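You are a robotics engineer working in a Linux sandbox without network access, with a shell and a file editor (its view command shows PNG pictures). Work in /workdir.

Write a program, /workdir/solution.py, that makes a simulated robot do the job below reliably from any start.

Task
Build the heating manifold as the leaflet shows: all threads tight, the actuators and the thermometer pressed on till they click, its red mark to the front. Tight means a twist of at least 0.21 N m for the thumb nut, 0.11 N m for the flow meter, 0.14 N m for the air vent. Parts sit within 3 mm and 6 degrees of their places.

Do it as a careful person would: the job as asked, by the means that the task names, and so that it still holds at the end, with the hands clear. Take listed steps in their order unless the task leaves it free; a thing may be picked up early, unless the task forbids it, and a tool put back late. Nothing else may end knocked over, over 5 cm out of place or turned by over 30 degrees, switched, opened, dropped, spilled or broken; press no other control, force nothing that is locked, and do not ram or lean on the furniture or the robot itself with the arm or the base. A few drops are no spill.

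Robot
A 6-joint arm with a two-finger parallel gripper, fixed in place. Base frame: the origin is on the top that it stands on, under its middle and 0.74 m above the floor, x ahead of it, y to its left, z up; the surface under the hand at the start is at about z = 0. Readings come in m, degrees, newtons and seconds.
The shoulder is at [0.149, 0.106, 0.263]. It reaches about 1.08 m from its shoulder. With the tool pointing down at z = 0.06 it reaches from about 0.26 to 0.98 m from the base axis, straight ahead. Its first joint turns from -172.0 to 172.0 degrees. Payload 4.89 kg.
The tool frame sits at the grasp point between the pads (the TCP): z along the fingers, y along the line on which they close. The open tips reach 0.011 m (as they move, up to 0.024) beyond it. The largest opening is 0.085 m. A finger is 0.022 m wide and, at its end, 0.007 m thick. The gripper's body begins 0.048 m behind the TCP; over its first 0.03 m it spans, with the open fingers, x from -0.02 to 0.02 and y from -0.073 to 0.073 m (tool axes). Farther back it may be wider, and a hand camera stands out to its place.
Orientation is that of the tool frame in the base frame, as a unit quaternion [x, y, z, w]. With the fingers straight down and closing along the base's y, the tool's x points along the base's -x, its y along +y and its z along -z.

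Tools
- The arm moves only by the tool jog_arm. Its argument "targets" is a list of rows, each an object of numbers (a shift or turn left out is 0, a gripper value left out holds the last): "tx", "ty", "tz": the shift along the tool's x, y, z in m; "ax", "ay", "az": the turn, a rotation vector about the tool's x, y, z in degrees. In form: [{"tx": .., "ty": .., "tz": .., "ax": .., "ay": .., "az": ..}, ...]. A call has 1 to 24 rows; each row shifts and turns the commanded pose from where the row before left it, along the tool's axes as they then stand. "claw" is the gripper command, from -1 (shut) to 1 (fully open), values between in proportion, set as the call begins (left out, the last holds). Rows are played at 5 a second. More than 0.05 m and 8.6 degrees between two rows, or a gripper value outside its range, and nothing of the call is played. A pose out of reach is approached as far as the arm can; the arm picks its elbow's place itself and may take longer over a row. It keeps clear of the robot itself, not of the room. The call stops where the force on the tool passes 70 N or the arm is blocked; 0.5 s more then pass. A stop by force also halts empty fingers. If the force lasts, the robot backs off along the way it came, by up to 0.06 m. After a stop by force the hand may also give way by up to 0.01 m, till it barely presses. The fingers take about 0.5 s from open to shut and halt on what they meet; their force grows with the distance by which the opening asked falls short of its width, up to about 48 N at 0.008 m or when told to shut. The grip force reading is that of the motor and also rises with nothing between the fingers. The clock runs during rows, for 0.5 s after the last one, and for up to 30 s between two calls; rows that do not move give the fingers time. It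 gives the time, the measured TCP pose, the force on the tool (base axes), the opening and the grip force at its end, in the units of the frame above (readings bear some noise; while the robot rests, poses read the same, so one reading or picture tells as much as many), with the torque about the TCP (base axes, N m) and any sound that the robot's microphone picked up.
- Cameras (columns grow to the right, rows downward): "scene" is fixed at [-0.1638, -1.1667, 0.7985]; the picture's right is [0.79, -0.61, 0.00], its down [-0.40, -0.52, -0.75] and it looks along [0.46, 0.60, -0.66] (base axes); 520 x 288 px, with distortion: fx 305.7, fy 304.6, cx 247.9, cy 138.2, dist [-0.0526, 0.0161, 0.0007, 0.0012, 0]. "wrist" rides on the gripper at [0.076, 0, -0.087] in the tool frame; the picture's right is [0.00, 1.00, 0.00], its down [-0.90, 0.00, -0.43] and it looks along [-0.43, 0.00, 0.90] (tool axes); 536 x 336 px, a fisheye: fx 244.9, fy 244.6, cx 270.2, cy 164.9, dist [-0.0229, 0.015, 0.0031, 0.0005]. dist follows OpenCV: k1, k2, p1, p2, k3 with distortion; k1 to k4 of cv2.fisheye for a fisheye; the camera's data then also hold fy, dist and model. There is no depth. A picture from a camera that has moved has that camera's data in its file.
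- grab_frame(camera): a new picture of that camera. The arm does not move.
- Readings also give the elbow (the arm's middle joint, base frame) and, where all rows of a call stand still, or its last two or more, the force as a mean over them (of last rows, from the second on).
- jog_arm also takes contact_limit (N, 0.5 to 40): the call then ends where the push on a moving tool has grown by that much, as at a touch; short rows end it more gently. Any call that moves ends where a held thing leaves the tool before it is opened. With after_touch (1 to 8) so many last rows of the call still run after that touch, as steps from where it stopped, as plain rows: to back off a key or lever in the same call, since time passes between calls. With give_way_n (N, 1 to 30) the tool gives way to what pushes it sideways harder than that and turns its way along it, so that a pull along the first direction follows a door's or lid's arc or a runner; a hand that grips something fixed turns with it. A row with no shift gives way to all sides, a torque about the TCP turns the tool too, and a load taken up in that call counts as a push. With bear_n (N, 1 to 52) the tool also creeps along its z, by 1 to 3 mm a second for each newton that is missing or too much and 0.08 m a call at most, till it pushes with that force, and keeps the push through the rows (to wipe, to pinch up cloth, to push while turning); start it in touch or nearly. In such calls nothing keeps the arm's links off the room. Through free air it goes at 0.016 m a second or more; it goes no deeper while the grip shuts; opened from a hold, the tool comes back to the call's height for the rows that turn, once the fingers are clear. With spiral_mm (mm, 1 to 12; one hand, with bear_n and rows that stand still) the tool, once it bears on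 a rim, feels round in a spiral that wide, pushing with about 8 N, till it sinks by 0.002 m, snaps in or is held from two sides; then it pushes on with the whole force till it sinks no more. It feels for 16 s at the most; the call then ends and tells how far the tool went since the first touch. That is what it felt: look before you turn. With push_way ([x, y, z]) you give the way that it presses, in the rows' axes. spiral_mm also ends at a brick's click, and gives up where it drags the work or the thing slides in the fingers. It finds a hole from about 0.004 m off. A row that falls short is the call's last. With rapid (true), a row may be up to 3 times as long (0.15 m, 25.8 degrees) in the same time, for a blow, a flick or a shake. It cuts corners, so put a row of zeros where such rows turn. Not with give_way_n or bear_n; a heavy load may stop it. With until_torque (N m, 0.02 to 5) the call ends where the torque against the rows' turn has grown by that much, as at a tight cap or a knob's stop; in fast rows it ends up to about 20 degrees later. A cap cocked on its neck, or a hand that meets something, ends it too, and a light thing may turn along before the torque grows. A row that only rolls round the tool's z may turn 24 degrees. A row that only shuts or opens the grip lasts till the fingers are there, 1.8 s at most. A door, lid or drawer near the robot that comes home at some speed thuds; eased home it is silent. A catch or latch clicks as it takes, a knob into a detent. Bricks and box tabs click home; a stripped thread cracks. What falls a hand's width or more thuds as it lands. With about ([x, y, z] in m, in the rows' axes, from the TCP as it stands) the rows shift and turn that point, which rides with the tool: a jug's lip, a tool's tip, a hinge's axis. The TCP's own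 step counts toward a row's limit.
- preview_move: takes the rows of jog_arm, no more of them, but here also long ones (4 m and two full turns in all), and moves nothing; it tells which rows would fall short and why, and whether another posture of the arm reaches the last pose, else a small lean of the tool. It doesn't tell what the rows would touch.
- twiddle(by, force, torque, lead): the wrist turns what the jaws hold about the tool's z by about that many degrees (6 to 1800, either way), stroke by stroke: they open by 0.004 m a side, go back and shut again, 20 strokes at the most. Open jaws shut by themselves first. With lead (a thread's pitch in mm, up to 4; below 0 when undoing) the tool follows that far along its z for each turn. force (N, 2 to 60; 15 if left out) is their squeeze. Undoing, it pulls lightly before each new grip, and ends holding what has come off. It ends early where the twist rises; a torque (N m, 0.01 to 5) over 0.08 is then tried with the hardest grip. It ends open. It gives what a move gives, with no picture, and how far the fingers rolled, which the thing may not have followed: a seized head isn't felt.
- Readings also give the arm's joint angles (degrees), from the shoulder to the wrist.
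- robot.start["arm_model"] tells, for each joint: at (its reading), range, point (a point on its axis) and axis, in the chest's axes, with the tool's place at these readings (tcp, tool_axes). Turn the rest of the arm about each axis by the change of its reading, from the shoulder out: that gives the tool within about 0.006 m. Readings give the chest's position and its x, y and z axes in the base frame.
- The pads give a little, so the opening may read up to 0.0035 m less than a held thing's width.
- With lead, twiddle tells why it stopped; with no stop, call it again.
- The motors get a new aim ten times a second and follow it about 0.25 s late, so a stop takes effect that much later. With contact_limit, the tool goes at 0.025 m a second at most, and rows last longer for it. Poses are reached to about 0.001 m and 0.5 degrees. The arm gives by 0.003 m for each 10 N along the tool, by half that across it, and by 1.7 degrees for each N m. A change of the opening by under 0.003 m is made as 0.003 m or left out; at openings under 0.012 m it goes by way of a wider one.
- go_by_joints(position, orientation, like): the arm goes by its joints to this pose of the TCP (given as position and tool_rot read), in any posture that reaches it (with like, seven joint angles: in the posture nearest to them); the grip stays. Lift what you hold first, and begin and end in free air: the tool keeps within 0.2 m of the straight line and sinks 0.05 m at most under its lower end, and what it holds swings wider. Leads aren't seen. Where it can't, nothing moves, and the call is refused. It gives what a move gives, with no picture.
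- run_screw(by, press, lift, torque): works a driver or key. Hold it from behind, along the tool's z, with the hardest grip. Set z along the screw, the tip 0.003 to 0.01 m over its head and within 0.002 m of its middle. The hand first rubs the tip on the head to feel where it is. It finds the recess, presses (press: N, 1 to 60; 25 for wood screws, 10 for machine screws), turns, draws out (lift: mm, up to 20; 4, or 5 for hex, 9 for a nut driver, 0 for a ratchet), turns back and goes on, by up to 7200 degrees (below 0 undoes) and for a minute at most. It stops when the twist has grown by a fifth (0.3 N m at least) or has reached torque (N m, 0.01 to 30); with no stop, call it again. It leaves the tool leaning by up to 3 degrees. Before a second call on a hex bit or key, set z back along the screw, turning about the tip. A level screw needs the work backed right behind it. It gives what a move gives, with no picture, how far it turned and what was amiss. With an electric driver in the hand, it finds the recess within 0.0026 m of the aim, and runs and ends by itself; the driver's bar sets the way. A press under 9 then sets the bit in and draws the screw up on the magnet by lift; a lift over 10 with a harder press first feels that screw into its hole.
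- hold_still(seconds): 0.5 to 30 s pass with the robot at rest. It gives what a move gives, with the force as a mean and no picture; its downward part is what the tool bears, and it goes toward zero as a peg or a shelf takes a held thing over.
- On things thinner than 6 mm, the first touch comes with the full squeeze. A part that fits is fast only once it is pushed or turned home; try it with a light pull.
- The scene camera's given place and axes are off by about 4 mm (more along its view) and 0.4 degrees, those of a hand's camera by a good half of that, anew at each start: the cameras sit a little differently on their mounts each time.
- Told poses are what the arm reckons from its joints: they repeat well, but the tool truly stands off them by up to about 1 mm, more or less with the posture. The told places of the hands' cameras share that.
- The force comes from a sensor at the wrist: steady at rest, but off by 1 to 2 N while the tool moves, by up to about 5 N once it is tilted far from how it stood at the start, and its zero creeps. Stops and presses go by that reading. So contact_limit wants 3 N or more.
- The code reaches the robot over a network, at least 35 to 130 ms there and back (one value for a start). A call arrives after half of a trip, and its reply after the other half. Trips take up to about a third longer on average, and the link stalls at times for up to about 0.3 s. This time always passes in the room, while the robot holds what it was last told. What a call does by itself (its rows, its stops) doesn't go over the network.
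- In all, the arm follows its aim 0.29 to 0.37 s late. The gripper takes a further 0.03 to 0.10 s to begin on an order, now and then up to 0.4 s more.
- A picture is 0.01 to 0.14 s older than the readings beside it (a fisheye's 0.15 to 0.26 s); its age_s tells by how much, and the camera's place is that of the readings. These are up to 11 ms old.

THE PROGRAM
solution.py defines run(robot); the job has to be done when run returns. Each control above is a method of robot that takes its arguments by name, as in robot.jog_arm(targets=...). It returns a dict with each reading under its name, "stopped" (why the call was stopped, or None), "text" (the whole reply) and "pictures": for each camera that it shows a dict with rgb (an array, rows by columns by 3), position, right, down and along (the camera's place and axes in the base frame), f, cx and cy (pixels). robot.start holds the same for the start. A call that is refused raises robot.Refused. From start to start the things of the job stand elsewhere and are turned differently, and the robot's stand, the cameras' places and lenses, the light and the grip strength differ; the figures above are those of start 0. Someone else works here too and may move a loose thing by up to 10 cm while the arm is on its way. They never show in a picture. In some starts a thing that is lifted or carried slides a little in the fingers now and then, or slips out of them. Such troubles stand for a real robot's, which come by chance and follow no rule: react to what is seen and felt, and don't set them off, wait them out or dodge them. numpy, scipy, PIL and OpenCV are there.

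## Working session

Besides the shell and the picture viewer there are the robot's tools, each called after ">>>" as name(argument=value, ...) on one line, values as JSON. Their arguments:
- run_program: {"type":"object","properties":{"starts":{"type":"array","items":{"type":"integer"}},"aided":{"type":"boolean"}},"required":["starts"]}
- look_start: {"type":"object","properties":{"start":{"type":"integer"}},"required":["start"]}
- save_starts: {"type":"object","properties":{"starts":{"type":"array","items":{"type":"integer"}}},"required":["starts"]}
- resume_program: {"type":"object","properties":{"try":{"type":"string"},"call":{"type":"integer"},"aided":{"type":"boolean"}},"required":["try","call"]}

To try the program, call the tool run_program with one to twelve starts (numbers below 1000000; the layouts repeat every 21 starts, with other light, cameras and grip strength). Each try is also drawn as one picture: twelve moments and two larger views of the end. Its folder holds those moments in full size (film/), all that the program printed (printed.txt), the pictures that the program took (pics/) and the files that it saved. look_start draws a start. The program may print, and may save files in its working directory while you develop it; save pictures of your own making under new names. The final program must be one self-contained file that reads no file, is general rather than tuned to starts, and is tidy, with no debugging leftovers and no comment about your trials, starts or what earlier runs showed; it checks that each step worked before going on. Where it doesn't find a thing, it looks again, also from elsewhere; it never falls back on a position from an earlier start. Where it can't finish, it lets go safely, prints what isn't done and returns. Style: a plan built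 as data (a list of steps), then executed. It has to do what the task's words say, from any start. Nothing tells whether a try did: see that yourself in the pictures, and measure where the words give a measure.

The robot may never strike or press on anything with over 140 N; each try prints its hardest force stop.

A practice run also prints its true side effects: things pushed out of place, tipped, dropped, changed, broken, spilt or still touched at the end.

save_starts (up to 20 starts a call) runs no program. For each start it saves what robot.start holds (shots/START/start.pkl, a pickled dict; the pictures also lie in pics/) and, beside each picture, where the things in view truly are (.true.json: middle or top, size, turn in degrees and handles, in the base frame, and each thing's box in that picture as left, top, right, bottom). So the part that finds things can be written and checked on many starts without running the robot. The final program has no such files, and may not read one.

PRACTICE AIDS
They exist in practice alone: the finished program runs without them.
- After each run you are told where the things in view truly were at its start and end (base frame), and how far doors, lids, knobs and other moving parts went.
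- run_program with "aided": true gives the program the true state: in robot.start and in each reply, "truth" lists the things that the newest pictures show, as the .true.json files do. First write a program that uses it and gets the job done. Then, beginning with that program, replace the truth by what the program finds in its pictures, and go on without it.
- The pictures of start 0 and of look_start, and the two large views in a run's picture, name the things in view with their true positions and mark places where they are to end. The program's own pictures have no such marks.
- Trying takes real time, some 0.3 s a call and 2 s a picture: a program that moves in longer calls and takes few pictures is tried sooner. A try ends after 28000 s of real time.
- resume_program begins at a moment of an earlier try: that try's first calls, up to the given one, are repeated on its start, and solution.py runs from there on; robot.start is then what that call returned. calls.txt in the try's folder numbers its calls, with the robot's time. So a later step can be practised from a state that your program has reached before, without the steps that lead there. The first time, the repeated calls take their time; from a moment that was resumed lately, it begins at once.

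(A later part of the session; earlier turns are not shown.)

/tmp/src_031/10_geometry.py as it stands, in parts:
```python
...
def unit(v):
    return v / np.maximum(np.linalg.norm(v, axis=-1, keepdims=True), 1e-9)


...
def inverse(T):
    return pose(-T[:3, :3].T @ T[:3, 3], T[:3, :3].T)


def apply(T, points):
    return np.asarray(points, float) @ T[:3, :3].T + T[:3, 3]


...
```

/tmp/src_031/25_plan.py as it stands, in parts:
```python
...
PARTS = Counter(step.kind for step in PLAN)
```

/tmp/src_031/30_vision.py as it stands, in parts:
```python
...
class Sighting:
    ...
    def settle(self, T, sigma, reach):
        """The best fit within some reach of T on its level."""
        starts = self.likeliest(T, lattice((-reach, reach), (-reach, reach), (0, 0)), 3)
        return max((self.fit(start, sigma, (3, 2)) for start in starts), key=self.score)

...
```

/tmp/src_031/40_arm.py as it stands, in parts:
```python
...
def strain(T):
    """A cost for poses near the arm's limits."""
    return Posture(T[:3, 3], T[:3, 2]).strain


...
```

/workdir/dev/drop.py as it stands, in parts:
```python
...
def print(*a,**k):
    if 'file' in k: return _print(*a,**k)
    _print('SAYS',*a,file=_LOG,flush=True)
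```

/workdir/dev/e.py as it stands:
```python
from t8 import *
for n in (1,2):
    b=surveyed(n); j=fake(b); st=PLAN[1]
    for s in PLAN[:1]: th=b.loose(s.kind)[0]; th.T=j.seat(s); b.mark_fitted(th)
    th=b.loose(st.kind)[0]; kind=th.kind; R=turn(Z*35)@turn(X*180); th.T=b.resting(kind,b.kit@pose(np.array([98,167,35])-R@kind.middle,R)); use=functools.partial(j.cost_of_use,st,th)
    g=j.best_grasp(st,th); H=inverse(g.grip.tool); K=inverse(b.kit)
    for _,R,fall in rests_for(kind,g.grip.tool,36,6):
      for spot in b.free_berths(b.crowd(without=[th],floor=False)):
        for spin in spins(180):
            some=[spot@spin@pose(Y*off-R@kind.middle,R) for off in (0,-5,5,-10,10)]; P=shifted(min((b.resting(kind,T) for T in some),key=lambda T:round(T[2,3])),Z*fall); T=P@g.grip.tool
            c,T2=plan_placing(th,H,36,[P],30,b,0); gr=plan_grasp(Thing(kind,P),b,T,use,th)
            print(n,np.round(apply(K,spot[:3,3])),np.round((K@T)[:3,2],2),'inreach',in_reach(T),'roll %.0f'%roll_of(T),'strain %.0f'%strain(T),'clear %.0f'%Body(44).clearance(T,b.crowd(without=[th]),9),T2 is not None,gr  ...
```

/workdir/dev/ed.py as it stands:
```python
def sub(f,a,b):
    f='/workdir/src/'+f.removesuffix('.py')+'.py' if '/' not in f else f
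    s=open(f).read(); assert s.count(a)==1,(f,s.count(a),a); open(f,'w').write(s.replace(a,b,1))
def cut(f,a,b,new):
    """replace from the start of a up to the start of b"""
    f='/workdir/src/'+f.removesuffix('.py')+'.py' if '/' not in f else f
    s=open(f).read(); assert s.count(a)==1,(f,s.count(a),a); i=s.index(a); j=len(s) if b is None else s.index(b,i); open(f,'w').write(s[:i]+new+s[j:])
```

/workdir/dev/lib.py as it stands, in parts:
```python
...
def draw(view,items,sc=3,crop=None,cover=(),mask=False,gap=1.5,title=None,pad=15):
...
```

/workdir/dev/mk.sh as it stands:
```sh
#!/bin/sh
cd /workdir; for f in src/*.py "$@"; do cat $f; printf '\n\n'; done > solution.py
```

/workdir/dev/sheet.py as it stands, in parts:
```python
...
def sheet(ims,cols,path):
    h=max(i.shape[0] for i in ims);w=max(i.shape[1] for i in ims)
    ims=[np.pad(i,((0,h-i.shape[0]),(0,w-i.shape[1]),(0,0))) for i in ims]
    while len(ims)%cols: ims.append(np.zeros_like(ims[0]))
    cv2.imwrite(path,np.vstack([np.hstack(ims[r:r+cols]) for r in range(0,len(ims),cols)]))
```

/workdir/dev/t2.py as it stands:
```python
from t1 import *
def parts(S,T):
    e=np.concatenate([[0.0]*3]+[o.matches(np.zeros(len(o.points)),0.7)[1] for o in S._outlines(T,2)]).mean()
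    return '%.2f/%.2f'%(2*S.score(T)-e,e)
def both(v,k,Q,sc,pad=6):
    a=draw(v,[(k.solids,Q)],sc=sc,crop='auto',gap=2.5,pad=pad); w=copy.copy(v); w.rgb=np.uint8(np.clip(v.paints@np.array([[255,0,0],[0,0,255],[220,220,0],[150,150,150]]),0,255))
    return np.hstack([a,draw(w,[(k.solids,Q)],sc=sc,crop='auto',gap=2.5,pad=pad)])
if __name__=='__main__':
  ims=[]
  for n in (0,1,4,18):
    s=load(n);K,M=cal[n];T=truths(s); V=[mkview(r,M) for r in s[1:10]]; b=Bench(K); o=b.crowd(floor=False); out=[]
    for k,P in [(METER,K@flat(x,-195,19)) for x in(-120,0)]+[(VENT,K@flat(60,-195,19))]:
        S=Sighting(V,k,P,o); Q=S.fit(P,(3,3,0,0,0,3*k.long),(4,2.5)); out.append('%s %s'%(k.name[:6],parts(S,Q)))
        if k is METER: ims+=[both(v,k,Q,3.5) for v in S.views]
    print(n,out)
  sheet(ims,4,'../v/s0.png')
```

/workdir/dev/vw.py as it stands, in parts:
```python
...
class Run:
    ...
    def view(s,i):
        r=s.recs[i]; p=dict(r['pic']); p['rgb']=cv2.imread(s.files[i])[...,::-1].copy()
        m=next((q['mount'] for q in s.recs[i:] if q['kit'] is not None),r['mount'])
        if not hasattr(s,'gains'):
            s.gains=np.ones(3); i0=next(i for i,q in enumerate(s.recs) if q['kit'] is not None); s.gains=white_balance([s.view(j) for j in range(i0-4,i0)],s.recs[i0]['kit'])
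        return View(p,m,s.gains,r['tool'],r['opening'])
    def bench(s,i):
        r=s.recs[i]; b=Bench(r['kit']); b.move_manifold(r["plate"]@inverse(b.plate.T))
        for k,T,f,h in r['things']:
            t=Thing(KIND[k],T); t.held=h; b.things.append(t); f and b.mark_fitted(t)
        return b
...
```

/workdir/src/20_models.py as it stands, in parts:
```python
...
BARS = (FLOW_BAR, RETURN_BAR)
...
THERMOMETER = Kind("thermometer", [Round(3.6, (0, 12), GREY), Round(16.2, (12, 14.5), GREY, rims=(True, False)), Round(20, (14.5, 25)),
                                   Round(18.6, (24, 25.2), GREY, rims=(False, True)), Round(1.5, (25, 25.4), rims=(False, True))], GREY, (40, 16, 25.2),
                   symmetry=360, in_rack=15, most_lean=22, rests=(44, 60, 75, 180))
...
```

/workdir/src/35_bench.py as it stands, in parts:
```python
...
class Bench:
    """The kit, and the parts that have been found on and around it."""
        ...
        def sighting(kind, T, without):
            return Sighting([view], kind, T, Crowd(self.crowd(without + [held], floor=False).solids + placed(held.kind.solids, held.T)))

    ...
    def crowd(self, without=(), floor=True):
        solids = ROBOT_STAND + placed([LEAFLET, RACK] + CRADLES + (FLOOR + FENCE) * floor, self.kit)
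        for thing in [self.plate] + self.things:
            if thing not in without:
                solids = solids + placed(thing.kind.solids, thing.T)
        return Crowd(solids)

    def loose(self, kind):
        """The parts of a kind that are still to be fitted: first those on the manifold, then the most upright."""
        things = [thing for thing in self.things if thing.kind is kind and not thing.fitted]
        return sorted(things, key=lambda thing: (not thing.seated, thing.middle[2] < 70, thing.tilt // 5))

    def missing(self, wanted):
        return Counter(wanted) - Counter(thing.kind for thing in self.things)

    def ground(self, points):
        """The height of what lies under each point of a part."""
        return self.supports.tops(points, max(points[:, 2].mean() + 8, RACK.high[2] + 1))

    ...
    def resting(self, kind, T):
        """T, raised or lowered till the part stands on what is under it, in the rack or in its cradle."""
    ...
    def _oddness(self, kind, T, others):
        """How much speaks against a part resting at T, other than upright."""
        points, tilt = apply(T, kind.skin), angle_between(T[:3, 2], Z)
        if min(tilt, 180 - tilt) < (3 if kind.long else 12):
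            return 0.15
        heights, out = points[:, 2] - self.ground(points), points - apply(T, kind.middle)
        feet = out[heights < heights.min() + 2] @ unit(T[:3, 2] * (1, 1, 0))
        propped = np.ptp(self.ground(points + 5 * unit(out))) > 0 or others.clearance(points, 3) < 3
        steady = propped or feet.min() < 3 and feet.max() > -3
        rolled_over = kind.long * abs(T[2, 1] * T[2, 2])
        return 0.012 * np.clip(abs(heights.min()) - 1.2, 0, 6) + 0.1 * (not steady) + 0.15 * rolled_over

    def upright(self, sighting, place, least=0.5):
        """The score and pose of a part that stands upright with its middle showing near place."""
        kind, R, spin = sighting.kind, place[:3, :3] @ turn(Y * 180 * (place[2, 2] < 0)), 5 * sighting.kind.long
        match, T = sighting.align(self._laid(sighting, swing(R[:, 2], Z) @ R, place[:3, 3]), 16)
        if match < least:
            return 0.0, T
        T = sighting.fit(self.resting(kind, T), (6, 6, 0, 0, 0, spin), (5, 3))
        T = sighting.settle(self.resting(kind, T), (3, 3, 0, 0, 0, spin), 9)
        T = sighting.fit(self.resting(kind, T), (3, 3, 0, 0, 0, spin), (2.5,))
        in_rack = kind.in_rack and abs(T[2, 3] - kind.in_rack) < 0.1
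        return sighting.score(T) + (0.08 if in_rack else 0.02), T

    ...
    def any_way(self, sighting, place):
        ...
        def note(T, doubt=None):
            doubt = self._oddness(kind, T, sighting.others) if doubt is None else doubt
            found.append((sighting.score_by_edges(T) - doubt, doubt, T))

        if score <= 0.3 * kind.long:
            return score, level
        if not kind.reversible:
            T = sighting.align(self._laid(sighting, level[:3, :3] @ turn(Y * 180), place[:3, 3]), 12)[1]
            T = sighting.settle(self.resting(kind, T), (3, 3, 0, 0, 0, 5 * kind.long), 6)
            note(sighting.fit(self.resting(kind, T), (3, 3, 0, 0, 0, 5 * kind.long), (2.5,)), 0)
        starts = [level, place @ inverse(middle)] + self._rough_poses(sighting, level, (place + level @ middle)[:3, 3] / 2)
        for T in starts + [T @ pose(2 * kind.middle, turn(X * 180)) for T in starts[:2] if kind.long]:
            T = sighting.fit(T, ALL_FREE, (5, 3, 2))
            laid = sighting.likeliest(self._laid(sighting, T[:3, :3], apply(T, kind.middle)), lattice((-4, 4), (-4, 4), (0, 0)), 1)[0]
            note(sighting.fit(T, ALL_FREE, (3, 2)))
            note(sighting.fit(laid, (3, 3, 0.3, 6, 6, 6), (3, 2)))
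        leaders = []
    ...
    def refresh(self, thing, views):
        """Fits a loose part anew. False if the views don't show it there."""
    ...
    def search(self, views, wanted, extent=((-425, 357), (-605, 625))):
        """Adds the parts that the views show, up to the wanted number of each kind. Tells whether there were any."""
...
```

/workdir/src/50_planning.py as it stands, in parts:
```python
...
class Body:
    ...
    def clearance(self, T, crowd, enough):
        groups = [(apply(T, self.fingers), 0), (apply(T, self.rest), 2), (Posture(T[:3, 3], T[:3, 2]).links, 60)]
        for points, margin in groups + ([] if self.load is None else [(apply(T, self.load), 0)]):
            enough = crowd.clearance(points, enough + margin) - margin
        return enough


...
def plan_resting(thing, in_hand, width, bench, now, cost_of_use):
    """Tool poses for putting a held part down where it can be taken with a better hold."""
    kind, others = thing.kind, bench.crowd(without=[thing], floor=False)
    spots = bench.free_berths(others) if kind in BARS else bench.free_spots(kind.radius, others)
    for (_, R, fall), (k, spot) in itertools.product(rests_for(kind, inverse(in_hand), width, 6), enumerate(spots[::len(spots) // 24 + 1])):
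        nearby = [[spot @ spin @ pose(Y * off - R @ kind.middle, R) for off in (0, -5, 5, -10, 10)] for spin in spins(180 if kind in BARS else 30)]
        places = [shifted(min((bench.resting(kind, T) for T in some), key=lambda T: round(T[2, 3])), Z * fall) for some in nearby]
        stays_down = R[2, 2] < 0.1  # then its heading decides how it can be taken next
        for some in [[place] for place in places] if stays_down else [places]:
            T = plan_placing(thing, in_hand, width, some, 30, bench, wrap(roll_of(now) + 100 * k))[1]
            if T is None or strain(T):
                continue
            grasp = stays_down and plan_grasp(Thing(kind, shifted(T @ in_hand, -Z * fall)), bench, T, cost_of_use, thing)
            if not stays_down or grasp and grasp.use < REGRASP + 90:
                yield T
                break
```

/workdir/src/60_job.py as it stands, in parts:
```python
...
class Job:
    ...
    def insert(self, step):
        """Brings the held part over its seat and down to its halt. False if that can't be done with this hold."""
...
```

```bash
cd /workdir; python - <<'E'
import sys; sys.path.insert(0,'dev')
from ed import *
sub('50_planning','if T is None or strain(T):','if T is None or strain(T) > 5 * (kind in BARS):')
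E
cd dev; export OMP_NUM_THREADS=1 OPENBLAS_NUM_THREADS=1; sed -i "s/for n in (1,2):/for n in (1,):/; s/            print(n,np.round/            if abs(apply(K,spot[:3,3])[1]-324)<2: print([round(Body(44).clearance(shifted(T,Z*h),b.crowd(without=[th]),9)) for h in (0,15,30)],reachable(shifted(T,Z*30)),np.round(T[:3,3]),n,np.round/" e.py; timeout 200 python e.py
```

```text
[9, 9, 9] True [ 327. -162.   68.] 1 [  7. 324.  62.] [ 0.    0.85 -0.53] inreach True roll 100 strain 0 clear 9 True 199
[9, 9, 9] False [ 327. -128.   68.] 1 [  7. 324.  62.] [-0.   -0.85 -0.53] inreach True roll -23 strain 4 clear 9 False 111
[9, 9, 9] False [ 327. -128.   68.] 1 [  7. 324.  62.] [-0.   -0.85 -0.53] inreach True roll 157 strain 4 clear 9 False 111
[9, 9, 9] True [ 327. -162.   68.] 1 [  7. 324.  62.] [ 0.    0.85 -0.53] inreach True roll -80 strain 0 clear 9 True 199
```

```bash
cd /workdir/dev; export OMP_NUM_THREADS=1 OPENBLAS_NUM_THREADS=1; cat > e.py <<'E'
from vw import *
ims=[]
for name,ii in (('031_start81',(137,138)),('031_start81',(139,140)),('031_start81',(141,142)),('031_start87',(123,124)),('031_start87',(133,134))):
    R=Run(name); b=R.bench(139 if '81' in name else 132); th=b.loose(THERMOMETER)[0]; V=[R.view(i) for i in ii]; ok=b.refresh(th,V); print(name,ii,ok,'%.2f'%th.score,np.round(apply(inverse(b.kit),th.middle)),'t%.0f'%th.tilt)
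    for v in V:
        im=draw(v,[(THERMOMETER.solids,th.T)],3,'auto',cover=b.crowd(without=[th],floor=False).solids,pad=25,gap=3); ims.append(im)
sheet(ims,5,'../v/s0.png')
E
python e.py
```

```text
031_start81 (137, 138) True 0.58 [76. 79. 29.] t180
031_start81 (139, 140) True 0.69 [76. 78. 29.] t180
031_start81 (141, 142) True 0.58 [72. 83. 29.] t0
031_start87 (123, 124) False 0.50 [203.  87.  17.] t69
031_start87 (133, 134) False 0.51 [203.  87.  17.] t69
```

View /workdir/v/s0.png

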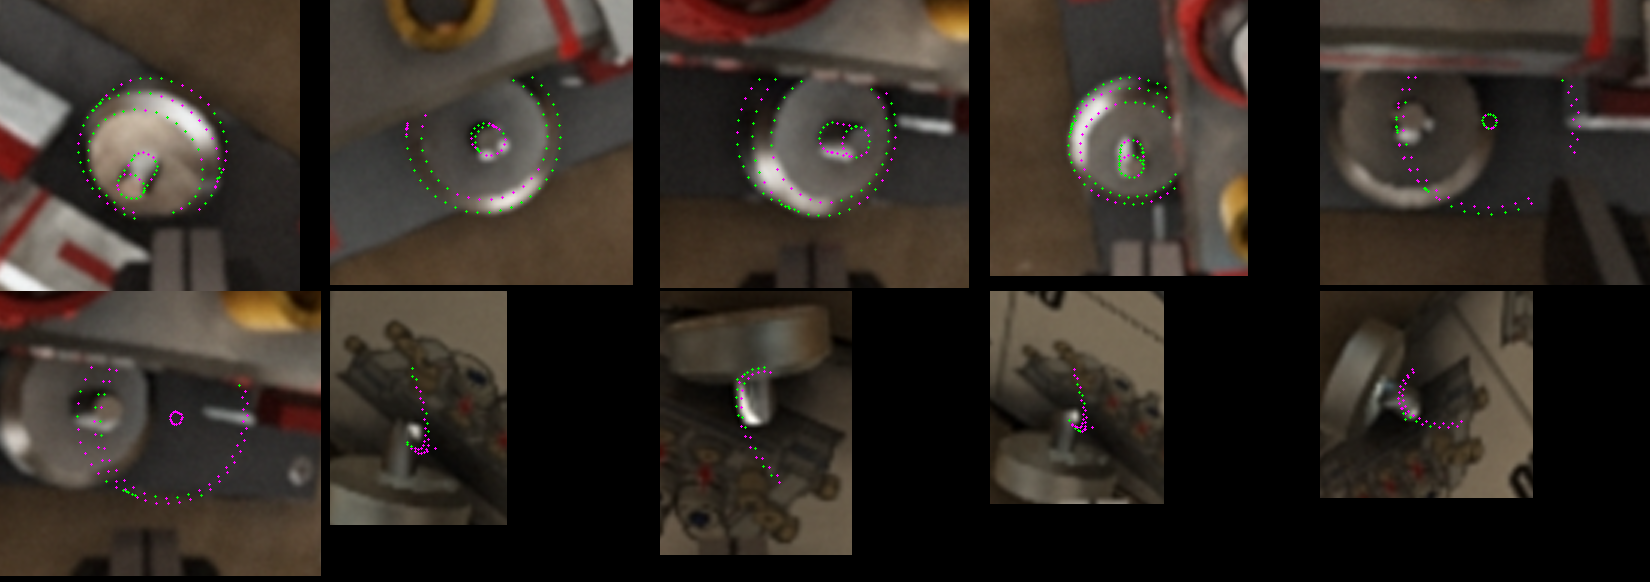

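```bash
cd /workdir; python - <<'E'
import sys; sys.path.insert(0,'dev')
from ed import *
cut('35_bench','''        if min(tilt, 180 - tilt) < (3''','    def upright(','''        gap = others.clearance(points, 3)
        sunk = 0.02 * np.clip(-gap - 4, 0, 8)
        if min(tilt, 180 - tilt) < (3 if kind.long else 12):
            return 0.15 + sunk
        heights, out = points[:, 2] - self.ground(points), points - apply(T, kind.middle)
        feet = out[heights < heights.min() + 2] @ unit(T[:3, 2] * (1, 1, 0))
        propped = np.ptp(self.ground(points + 5 * unit(out))) > 0 or gap < 3
        steady = propped or feet.min() < 3 and feet.max() > -3
        rolled_over = kind.long * abs(T[2, 1] * T[2, 2])
        return 0.012 * np.clip(abs(heights.min()) - 1.2, 0, 6) + 0.1 * (not steady) + 0.15 * rolled_over + sunk

''')
sub('35_bench','T = sighting.settle(self.resting(kind, T), (3, 3, 0, 0, 0, 5 * kind.long), 6)','T = sighting.settle(self.resting(kind, T), (3, 3, 0, 0, 0, 5 * kind.long), 14)')
E
cd dev; export OMP_NUM_THREADS=1 OPENBLAS_NUM_THREADS=1; cat > e.py <<'E'
from vw import *
for name,ii,k in (('031_start81',(137,138),0),('031_start81',(139,140),0),('031_start81',(141,142),0),('031_start87',(122,123,124),1),('031_start87',(133,134),0),('031_start87',(135,136,137),1)):
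    R=Run(name); b=R.bench(139 if '81' in name else 132); th=b.loose(THERMOMETER)[0]; V=[R.view(i) for i in ii]
    if k: b.things.remove(th); ok=b.search(V[1:],{THERMOMETER:1},((0,360),(-100,280))); th=(b.loose(THERMOMETER)+[th])[0]
    else: ok=b.refresh(th,V)
    print(name,ii,ok,'%.2f'%th.score,np.round(apply(inverse(b.kit),th.middle)),'t%.0f'%th.tilt)
E
python e.py; timeout 400 python t23.py | head -3
```

```text
031_start81 (137, 138) True 0.58 [76. 79. 29.] t180
031_start81 (139, 140) True 0.69 [76. 78. 29.] t180
031_start81 (141, 142) True 0.56 [73. 66. 29.] t180
031_start87 (122, 123, 124) False 1.00 [203.  87.  17.] t69
031_start87 (133, 134) False 0.42 [203.  87.  17.] t69
031_start87 (135, 136, 137) False 1.00 [203.  87.  17.] t69
open Counter({'ok': 131, 'bad': 7})
near Counter({'ok': 99, 'bad': 9})
mean cpu 1.41
```

```bash
cd /workdir/dev; export OMP_NUM_THREADS=1 OPENBLAS_NUM_THREADS=1; timeout 280 python t27.py | head -1
```

```text
Counter({(2, True): 109, (1, True): 104, (1, False): 12, (2, False): 7}) cpu 1.5
```

```bash
cd /workdir/dev; export OMP_NUM_THREADS=1 OPENBLAS_NUM_THREADS=1; cat t22.py; timeout 560 python t22.py c 2>&1 | tail -32 | cut -c1-150
```

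```text
# benchmark: find_again searches replayed
from vw import *
import glob, multiprocessing as mp
def cases():
    out=[]
    for d in sorted(glob.glob('/workdir/runs/02[5-9]_*')+glob.glob('/workdir/runs/03*')):
        if not os.path.exists(d+'/views.pkl'): continue
        recs=pickle.load(open(d+'/views.pkl','rb')); prev=None; seen=set()
        for i,r in enumerate(recs):
            if r['who'].startswith('overview') or r['who']=='confirm>changes' and i+1<len(recs) and recs[i+1]['step']!=r['step']: prev=i
            if r['who']=='recover>find_again>changes' and r['step'] not in seen and PLAN[r['step']].kind not in BARS:
                l=[k for k in (i+1,i+2) if k<len(recs) and 'find_again>look_around' in recs[k]['who']]; seen.add(r['step'])
                if l and prev is not None: out.append((d.split('/')[-1],i,prev,l))
    return out
def one(c):
    name,i,prev,l=c
    try: R=Run(name)
    except AssertionError: return None
    b=R.bench(l[0]); kind=PLAN[R.recs[i]['step']].kind; have=[t for t in b.things if t.kind is kind]
    if len(have)>=WANT[kind]: return None
    tr=[t for k in [i]+l+[l[-1]+1] if k<len(R.recs) for t in R.recs[k]['truth'] if t['name']==kind.name and all(np.linalg.norm(np.array(t['centre'])*1000-h.middle)>14 for h in have)]
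    t0=time.process_time(); ch=[R.view(i).without(R.view(prev),280)]; nc=b.newcomer(kind,ch); spot=apply(R.recs[l[0]]['tool'],CAMERA+(200+90*(kind.long or not nc))*SIGHT); x,y=apply(inverse(b.kit),spot)[:2]; n=len(b.things)
    b.search(ch+[R.view(k) for k in l],{kind:len(have)+1},((x-200,x+200),(y-200,y+200)))
    K=inverse(b.kit); s='%s %3d %-7s'%(name.replace('start',''),i,kind.name[:7]); res='none'
    if tr: s+=' true %s t%d'%(np.round(apply(K,np.array(tr[0]['centre'])*1000)).astype(int),tr[0]['tilt'])+(' nc%.0f'%np.linalg.norm((nc[0]-np.array(tr[0]['centre'])*1000)[:2]) if nc else ' nc-')
    for th in b.things[n:]:
        s+=' -> %.2f %s t%.0f'%(th.score,np.round(apply(K,th.middle)).astype(int),th.tilt); res='?'
        if tr:
            t=min(tr,key=lambda t:np.linalg.norm(np.array(t['centre'])*1000-th.middle)); d=np.linalg.norm(np.array(t['centre'])*1000-th.middle); e=abs(t['tilt']-th.tilt)
            if kind.reversible: e=min(e,abs(180-t['tilt']-th.tilt))
            res='ok' if d<5 and e<15 else 'rough' if d<25 else 'PHANTOM'
    return res,s,time.process_time()-t0
if __name__=='__main__':
    C=[c for c in cases() if len(sys.argv)<3 or any(a in '%s:%d'%(c[0].replace('start',''),c[1]) for a in sys.argv[2:])]
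    with mp.Pool(2) as p: out=[o for o in p.map(one,C,1) if o]
    open('/tmp/t22_%s.txt'%sys.argv[1],'w').write(''.join('%s %s\n'%(o[1],o[0]) for o in out))
    print(Counter(o[0] for o in out),'mean cpu %.1f'%np.mean([o[2] for o in out]))
    for o in out:
        if o[0] not in('ok','?') or len(sys.argv)>2: print(o[1],o[0])
Counter({'ok': 113, '?': 36, 'none': 21, 'rough': 8, 'PHANTOM': 2}) mean cpu 5.5
026_40  30 clamp s true [-21  92  88] t11 nc17 -> 0.62 [-23  41 103] t87 PHANTOM
026_43  73 lock ri true [-469 1920 -725] t90 nc- none
026_44  27 clamp s true [125 319  38] t12 nc25 none
026_51  54 flow me true [ 15 -57  47] t2 nc2 none
028_52  27 clamp s true [134 443  10] t0 nc- none
028_53  73 lock ri true [-137   29   23] t0 nc376 none
028_53 160 adapter true [  64 -301   18] t0 nc358 -> 0.65 [ 7 45 22] t180 PHANTOM
028_54 134 valve a none
028_55 140 valve a true [-123   26   38] t0 nc6 none
028_59  21 clamp s true [-44 277  24] t90 nc- none
029_63  39 thumb n true [ -39 -123   90] t180 nc10 -> 0.67 [ -40 -122   90] t0 rough
029_66 100 valve a true [ -89 -397   38] t0 nc- none
030_73 132 valve a true [ -67 -279   38] t0 nc371 none
030_74  30 clamp s true [  1 115  76] t0 nc51 none
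030_74  59 flow me true [  -4 -164   23] t92 nc15 none
030_74 144 thermom none
030_74 171 adapter true [-124  -26   18] t0 nc175 none
030_74 199 valve a none
030_77  21 clamp s true [  0 114  76] t0 nc50 none
030_77  33 thumb n true [ 180 -392   14] t90 nc13 none
030_78  59 clamp s true [   0 -115   76] t0 nc24 none
030_78  71 thumb n true [128  89  20] t180 nc4 -> 0.70 [128  89  20] t0 rough
030_80  38 thumb n true [ 114 -338   22] t173 nc7 none
031_81 234 valve a true [-125  -77   38] t0 nc89 -> 0.65 [-125  -75   41] t159 rough
031_86  78 flow me true [  35 -185   58] t0 nc12 -> 0.68 [  35 -185   50] t0 rough
031_87  45 thumb n true [  23 -161   22] t171 nc11 -> 0.71 [  23 -160   19] t36 rough
031_87 122 thermom none
031_88  96 flow me true [141 -64  23] t92 nc13 -> 0.74 [138 -62  27] t96 rough
031_93  27 clamp s true [-150  136   20] t177 nc34 -> 0.83 [-150  138   18] t0 rough
031_93  67 clamp s true [  -1 -116   76] t0 nc50 -> 0.71 [  -3 -108   99] t14 rough
031_93 165 valve a true [  -1 -401   38] t0 nc557 none
```

```bash
cd /workdir; python - <<'E'
import sys; sys.path.insert(0,'dev')
from ed import *
sub('35_bench','rolled_over = kind.long * abs(T[2, 1] * T[2, 2])','rolled_over = kind.long * abs(T[2, 1]) * (0.4 + 0.6 * abs(T[2, 2]))')
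E
cd dev; export OMP_NUM_THREADS=1 OPENBLAS_NUM_THREADS=1; cat > t30.py <<'E'
# first surveys replayed
from vw import *
import glob, multiprocessing as mp
def one(d):
    name=d.split('/')[-1]
    try: R=Run(name)
    except (AssertionError,FileNotFoundError): return None
    i0=next(i for i,q in enumerate(R.recs) if q['kit'] is not None); ii=list(range(i0-4,i0+5)); b=Bench(R.recs[i0]['kit']); t0=time.process_time()
    b.search([R.view(i) for i in ii],PARTS); tr=[t for i in range(i0-4,len(R.recs)) if i<i0+5 for t in R.recs[i]['truth']]; out=[]
    for th in b.things:
        mid=apply(th.T,(10,0,17)) if th.kind in BARS else th.middle; c=[t for t in tr if t['name']==th.kind.name]
        if not c: continue
        t=min(c,key=lambda t:np.linalg.norm(np.array(t['centre'])*1000-mid)); dd=np.linalg.norm(np.array(t['centre'])*1000-mid); e=abs(t['tilt']-th.tilt)
        if th.kind.reversible: e=min(e,abs(180-t['tilt']-th.tilt))
        if 8<dd<30 or dd<30 and e>20 or dd>=30 and th.score<0.72: out.append('%s %.2f %s d%.0f t%.0f/%d'%(th.kind.name[:6],th.score,np.round(apply(inverse(b.kit),mid)).astype(int),dd,th.tilt,t['tilt']))
    return '%s %.0fs %s %s'%(name,time.process_time()-t0,[k.name for k in b.missing(PARTS).elements()],' | '.join(out))
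if __name__=='__main__':
    D=sorted(sum((glob.glob('/workdir/runs/%s_*'%a) for a in sys.argv[1:]),[]))
    with mp.Pool(2) as p:
        for o in p.imap(one,D):
            if o: print(o,flush=True)
E
timeout 570 python t30.py 028 029 030 031
```

```text
028_start52 25s [] valve  0.67 [ 108 -417   37] d108 t0/0
028_start53 25s [] 
028_start54 28s [] 
028_start55 21s [] valve  0.71 [  89 -399   37] d90 t0/0
028_start56 15s [] 
028_start57 15s [] 
028_start58 35s [] valve  0.68 [  71 -394   37] d81 t0/0
028_start59 47s [] valve  0.64 [  91 -400   37] d103 t0/0
029_start60 20s [] 
029_start61 18s [] 
029_start63 35s [] valve  0.68 [  90 -400   37] d96 t0/0
029_start64 16s [] 
029_start65 24s [] valve  0.71 [  89 -401   37] d89 t0/0
029_start66 17s [] 
029_start67 46s [] clamp  0.71 [111 431  22] d9 t14/6 | valve  0.67 [  98 -395   37] d111 t0/0
029_start68 31s [] valve  0.68 [  90 -400   37] d104 t0/0
029_start69 44s [] 
029_start70 72s [] valve  0.67 [  98 -409   37] d113 t0/0
029_start71 15s [] 
029_start72 63s [] lock r 0.73 [ 188 -448   11] d6 t0/90 | valve  0.67 [  83 -393   42] d83 t162/0
030_start73 13s [] 
030_start74 27s [] 
030_start75 40s [] clamp  0.71 [120 446  22] d9 t164/5 | valve  0.64 [  89 -400   37] d90 t0/0
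030_start76 51s [] valve  0.65 [  90 -400   37] d89 t0/0
030_start77 58s [] valve  0.66 [  89 -399   37] d91 t0/0
030_start78 17s [] 
030_start79 14s [] 
030_start80 25s [] valve  0.72 [  90 -399   37] d104 t0/0
031_start81 35s [] 
031_start82 21s [] 
031_start84 30s [] 
031_start85 55s [] clamp  0.65 [122 458  19] d7 t167/5 | valve  0.71 [  99 -409   37] d96 t0/0
031_start86 27s [] 
031_start87 29s [] 
031_start88 30s [] 
```

```bash
cd /workdir/dev; ./mk.sh; export OMP_NUM_THREADS=1 OPENBLAS_NUM_THREADS=1; (timeout 400 python mock.py 0.03 2 3 > /tmp/m1.txt 2>&1 &); timeout 500 python t8.py 0 1 2 3 4 5 6 7 8 9 10 11 12 13 14 15 16 17 18 19 | grep -E "NONE|NOREST|NOROUTE|LOOP|MISSING|thumb|Error|Trace" | cut -c1-200; sleep 30; cat /tmp/m1.txt; ./mk.sh dev/dbg.py; cp -r ../src /tmp/src_032
```

```text
0 6 s clamp  t0 l20 c26/2 | thumb  t17 l40 c40/72 rest t0 [  0. 250.]
4 6 s clamp  t0 l20 c26/2 | thumb  t71 l90 c134/108 rest t30 [ -0. 250.]
5 10 s clamp  t3 l30 c36/2 | clamp  t11 l6 c30/2 | thumb  t40 l60 c60/78 rest t0 [ -0. 250.] | thumb  t71 l50 c50/75 rest t0 [ -0. 250.]
8 6 s clamp  t0 l20 c26/2 | thumb  t0 l30 c30/69 rest t0 [  0. 250.]
11 7 s clamp  t0 l30 c30/1 | thumb  t58 l40 c40/72 rest t0 [225. 325.]
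17 8 s clamp  t0 l20 c26/2 | thumb  t0 l20 c35/0 | lock r t87 l90 c90/150 rest t90 [-225.  -50.] t90 l50 c65/4
19 6 s clamp  t0 l30 c30/2 | thumb  t90 l90 c134/108 rest t30 [  0. 275.]
2 ok 10 calls 308 t1036 cpu19 setbacks 3 
3 ok 9 calls 300 t997 cpu31 setbacks 1 
```

```bash
cd /workdir; ls; ls tries 2>/dev/null | tail -5; cat dev/mk.sh; wc -l src/*.py solution.py
```

```text
__pycache__
dev
log.txt
pics
runs
shots
solution.py
src
start0
v
#!/bin/sh
cd /workdir; for f in src/*.py "$@"; do cat $f; printf '\n\n'; done > solution.py
    12 src/00_head.py
   249 src/10_geometry.py
   121 src/20_models.py
    23 src/25_plan.py
   410 src/30_vision.py
   347 src/35_bench.py
   218 src/40_arm.py
   279 src/50_planning.py
   446 src/60_job.py
  2194 solution.py
  4299 total
```

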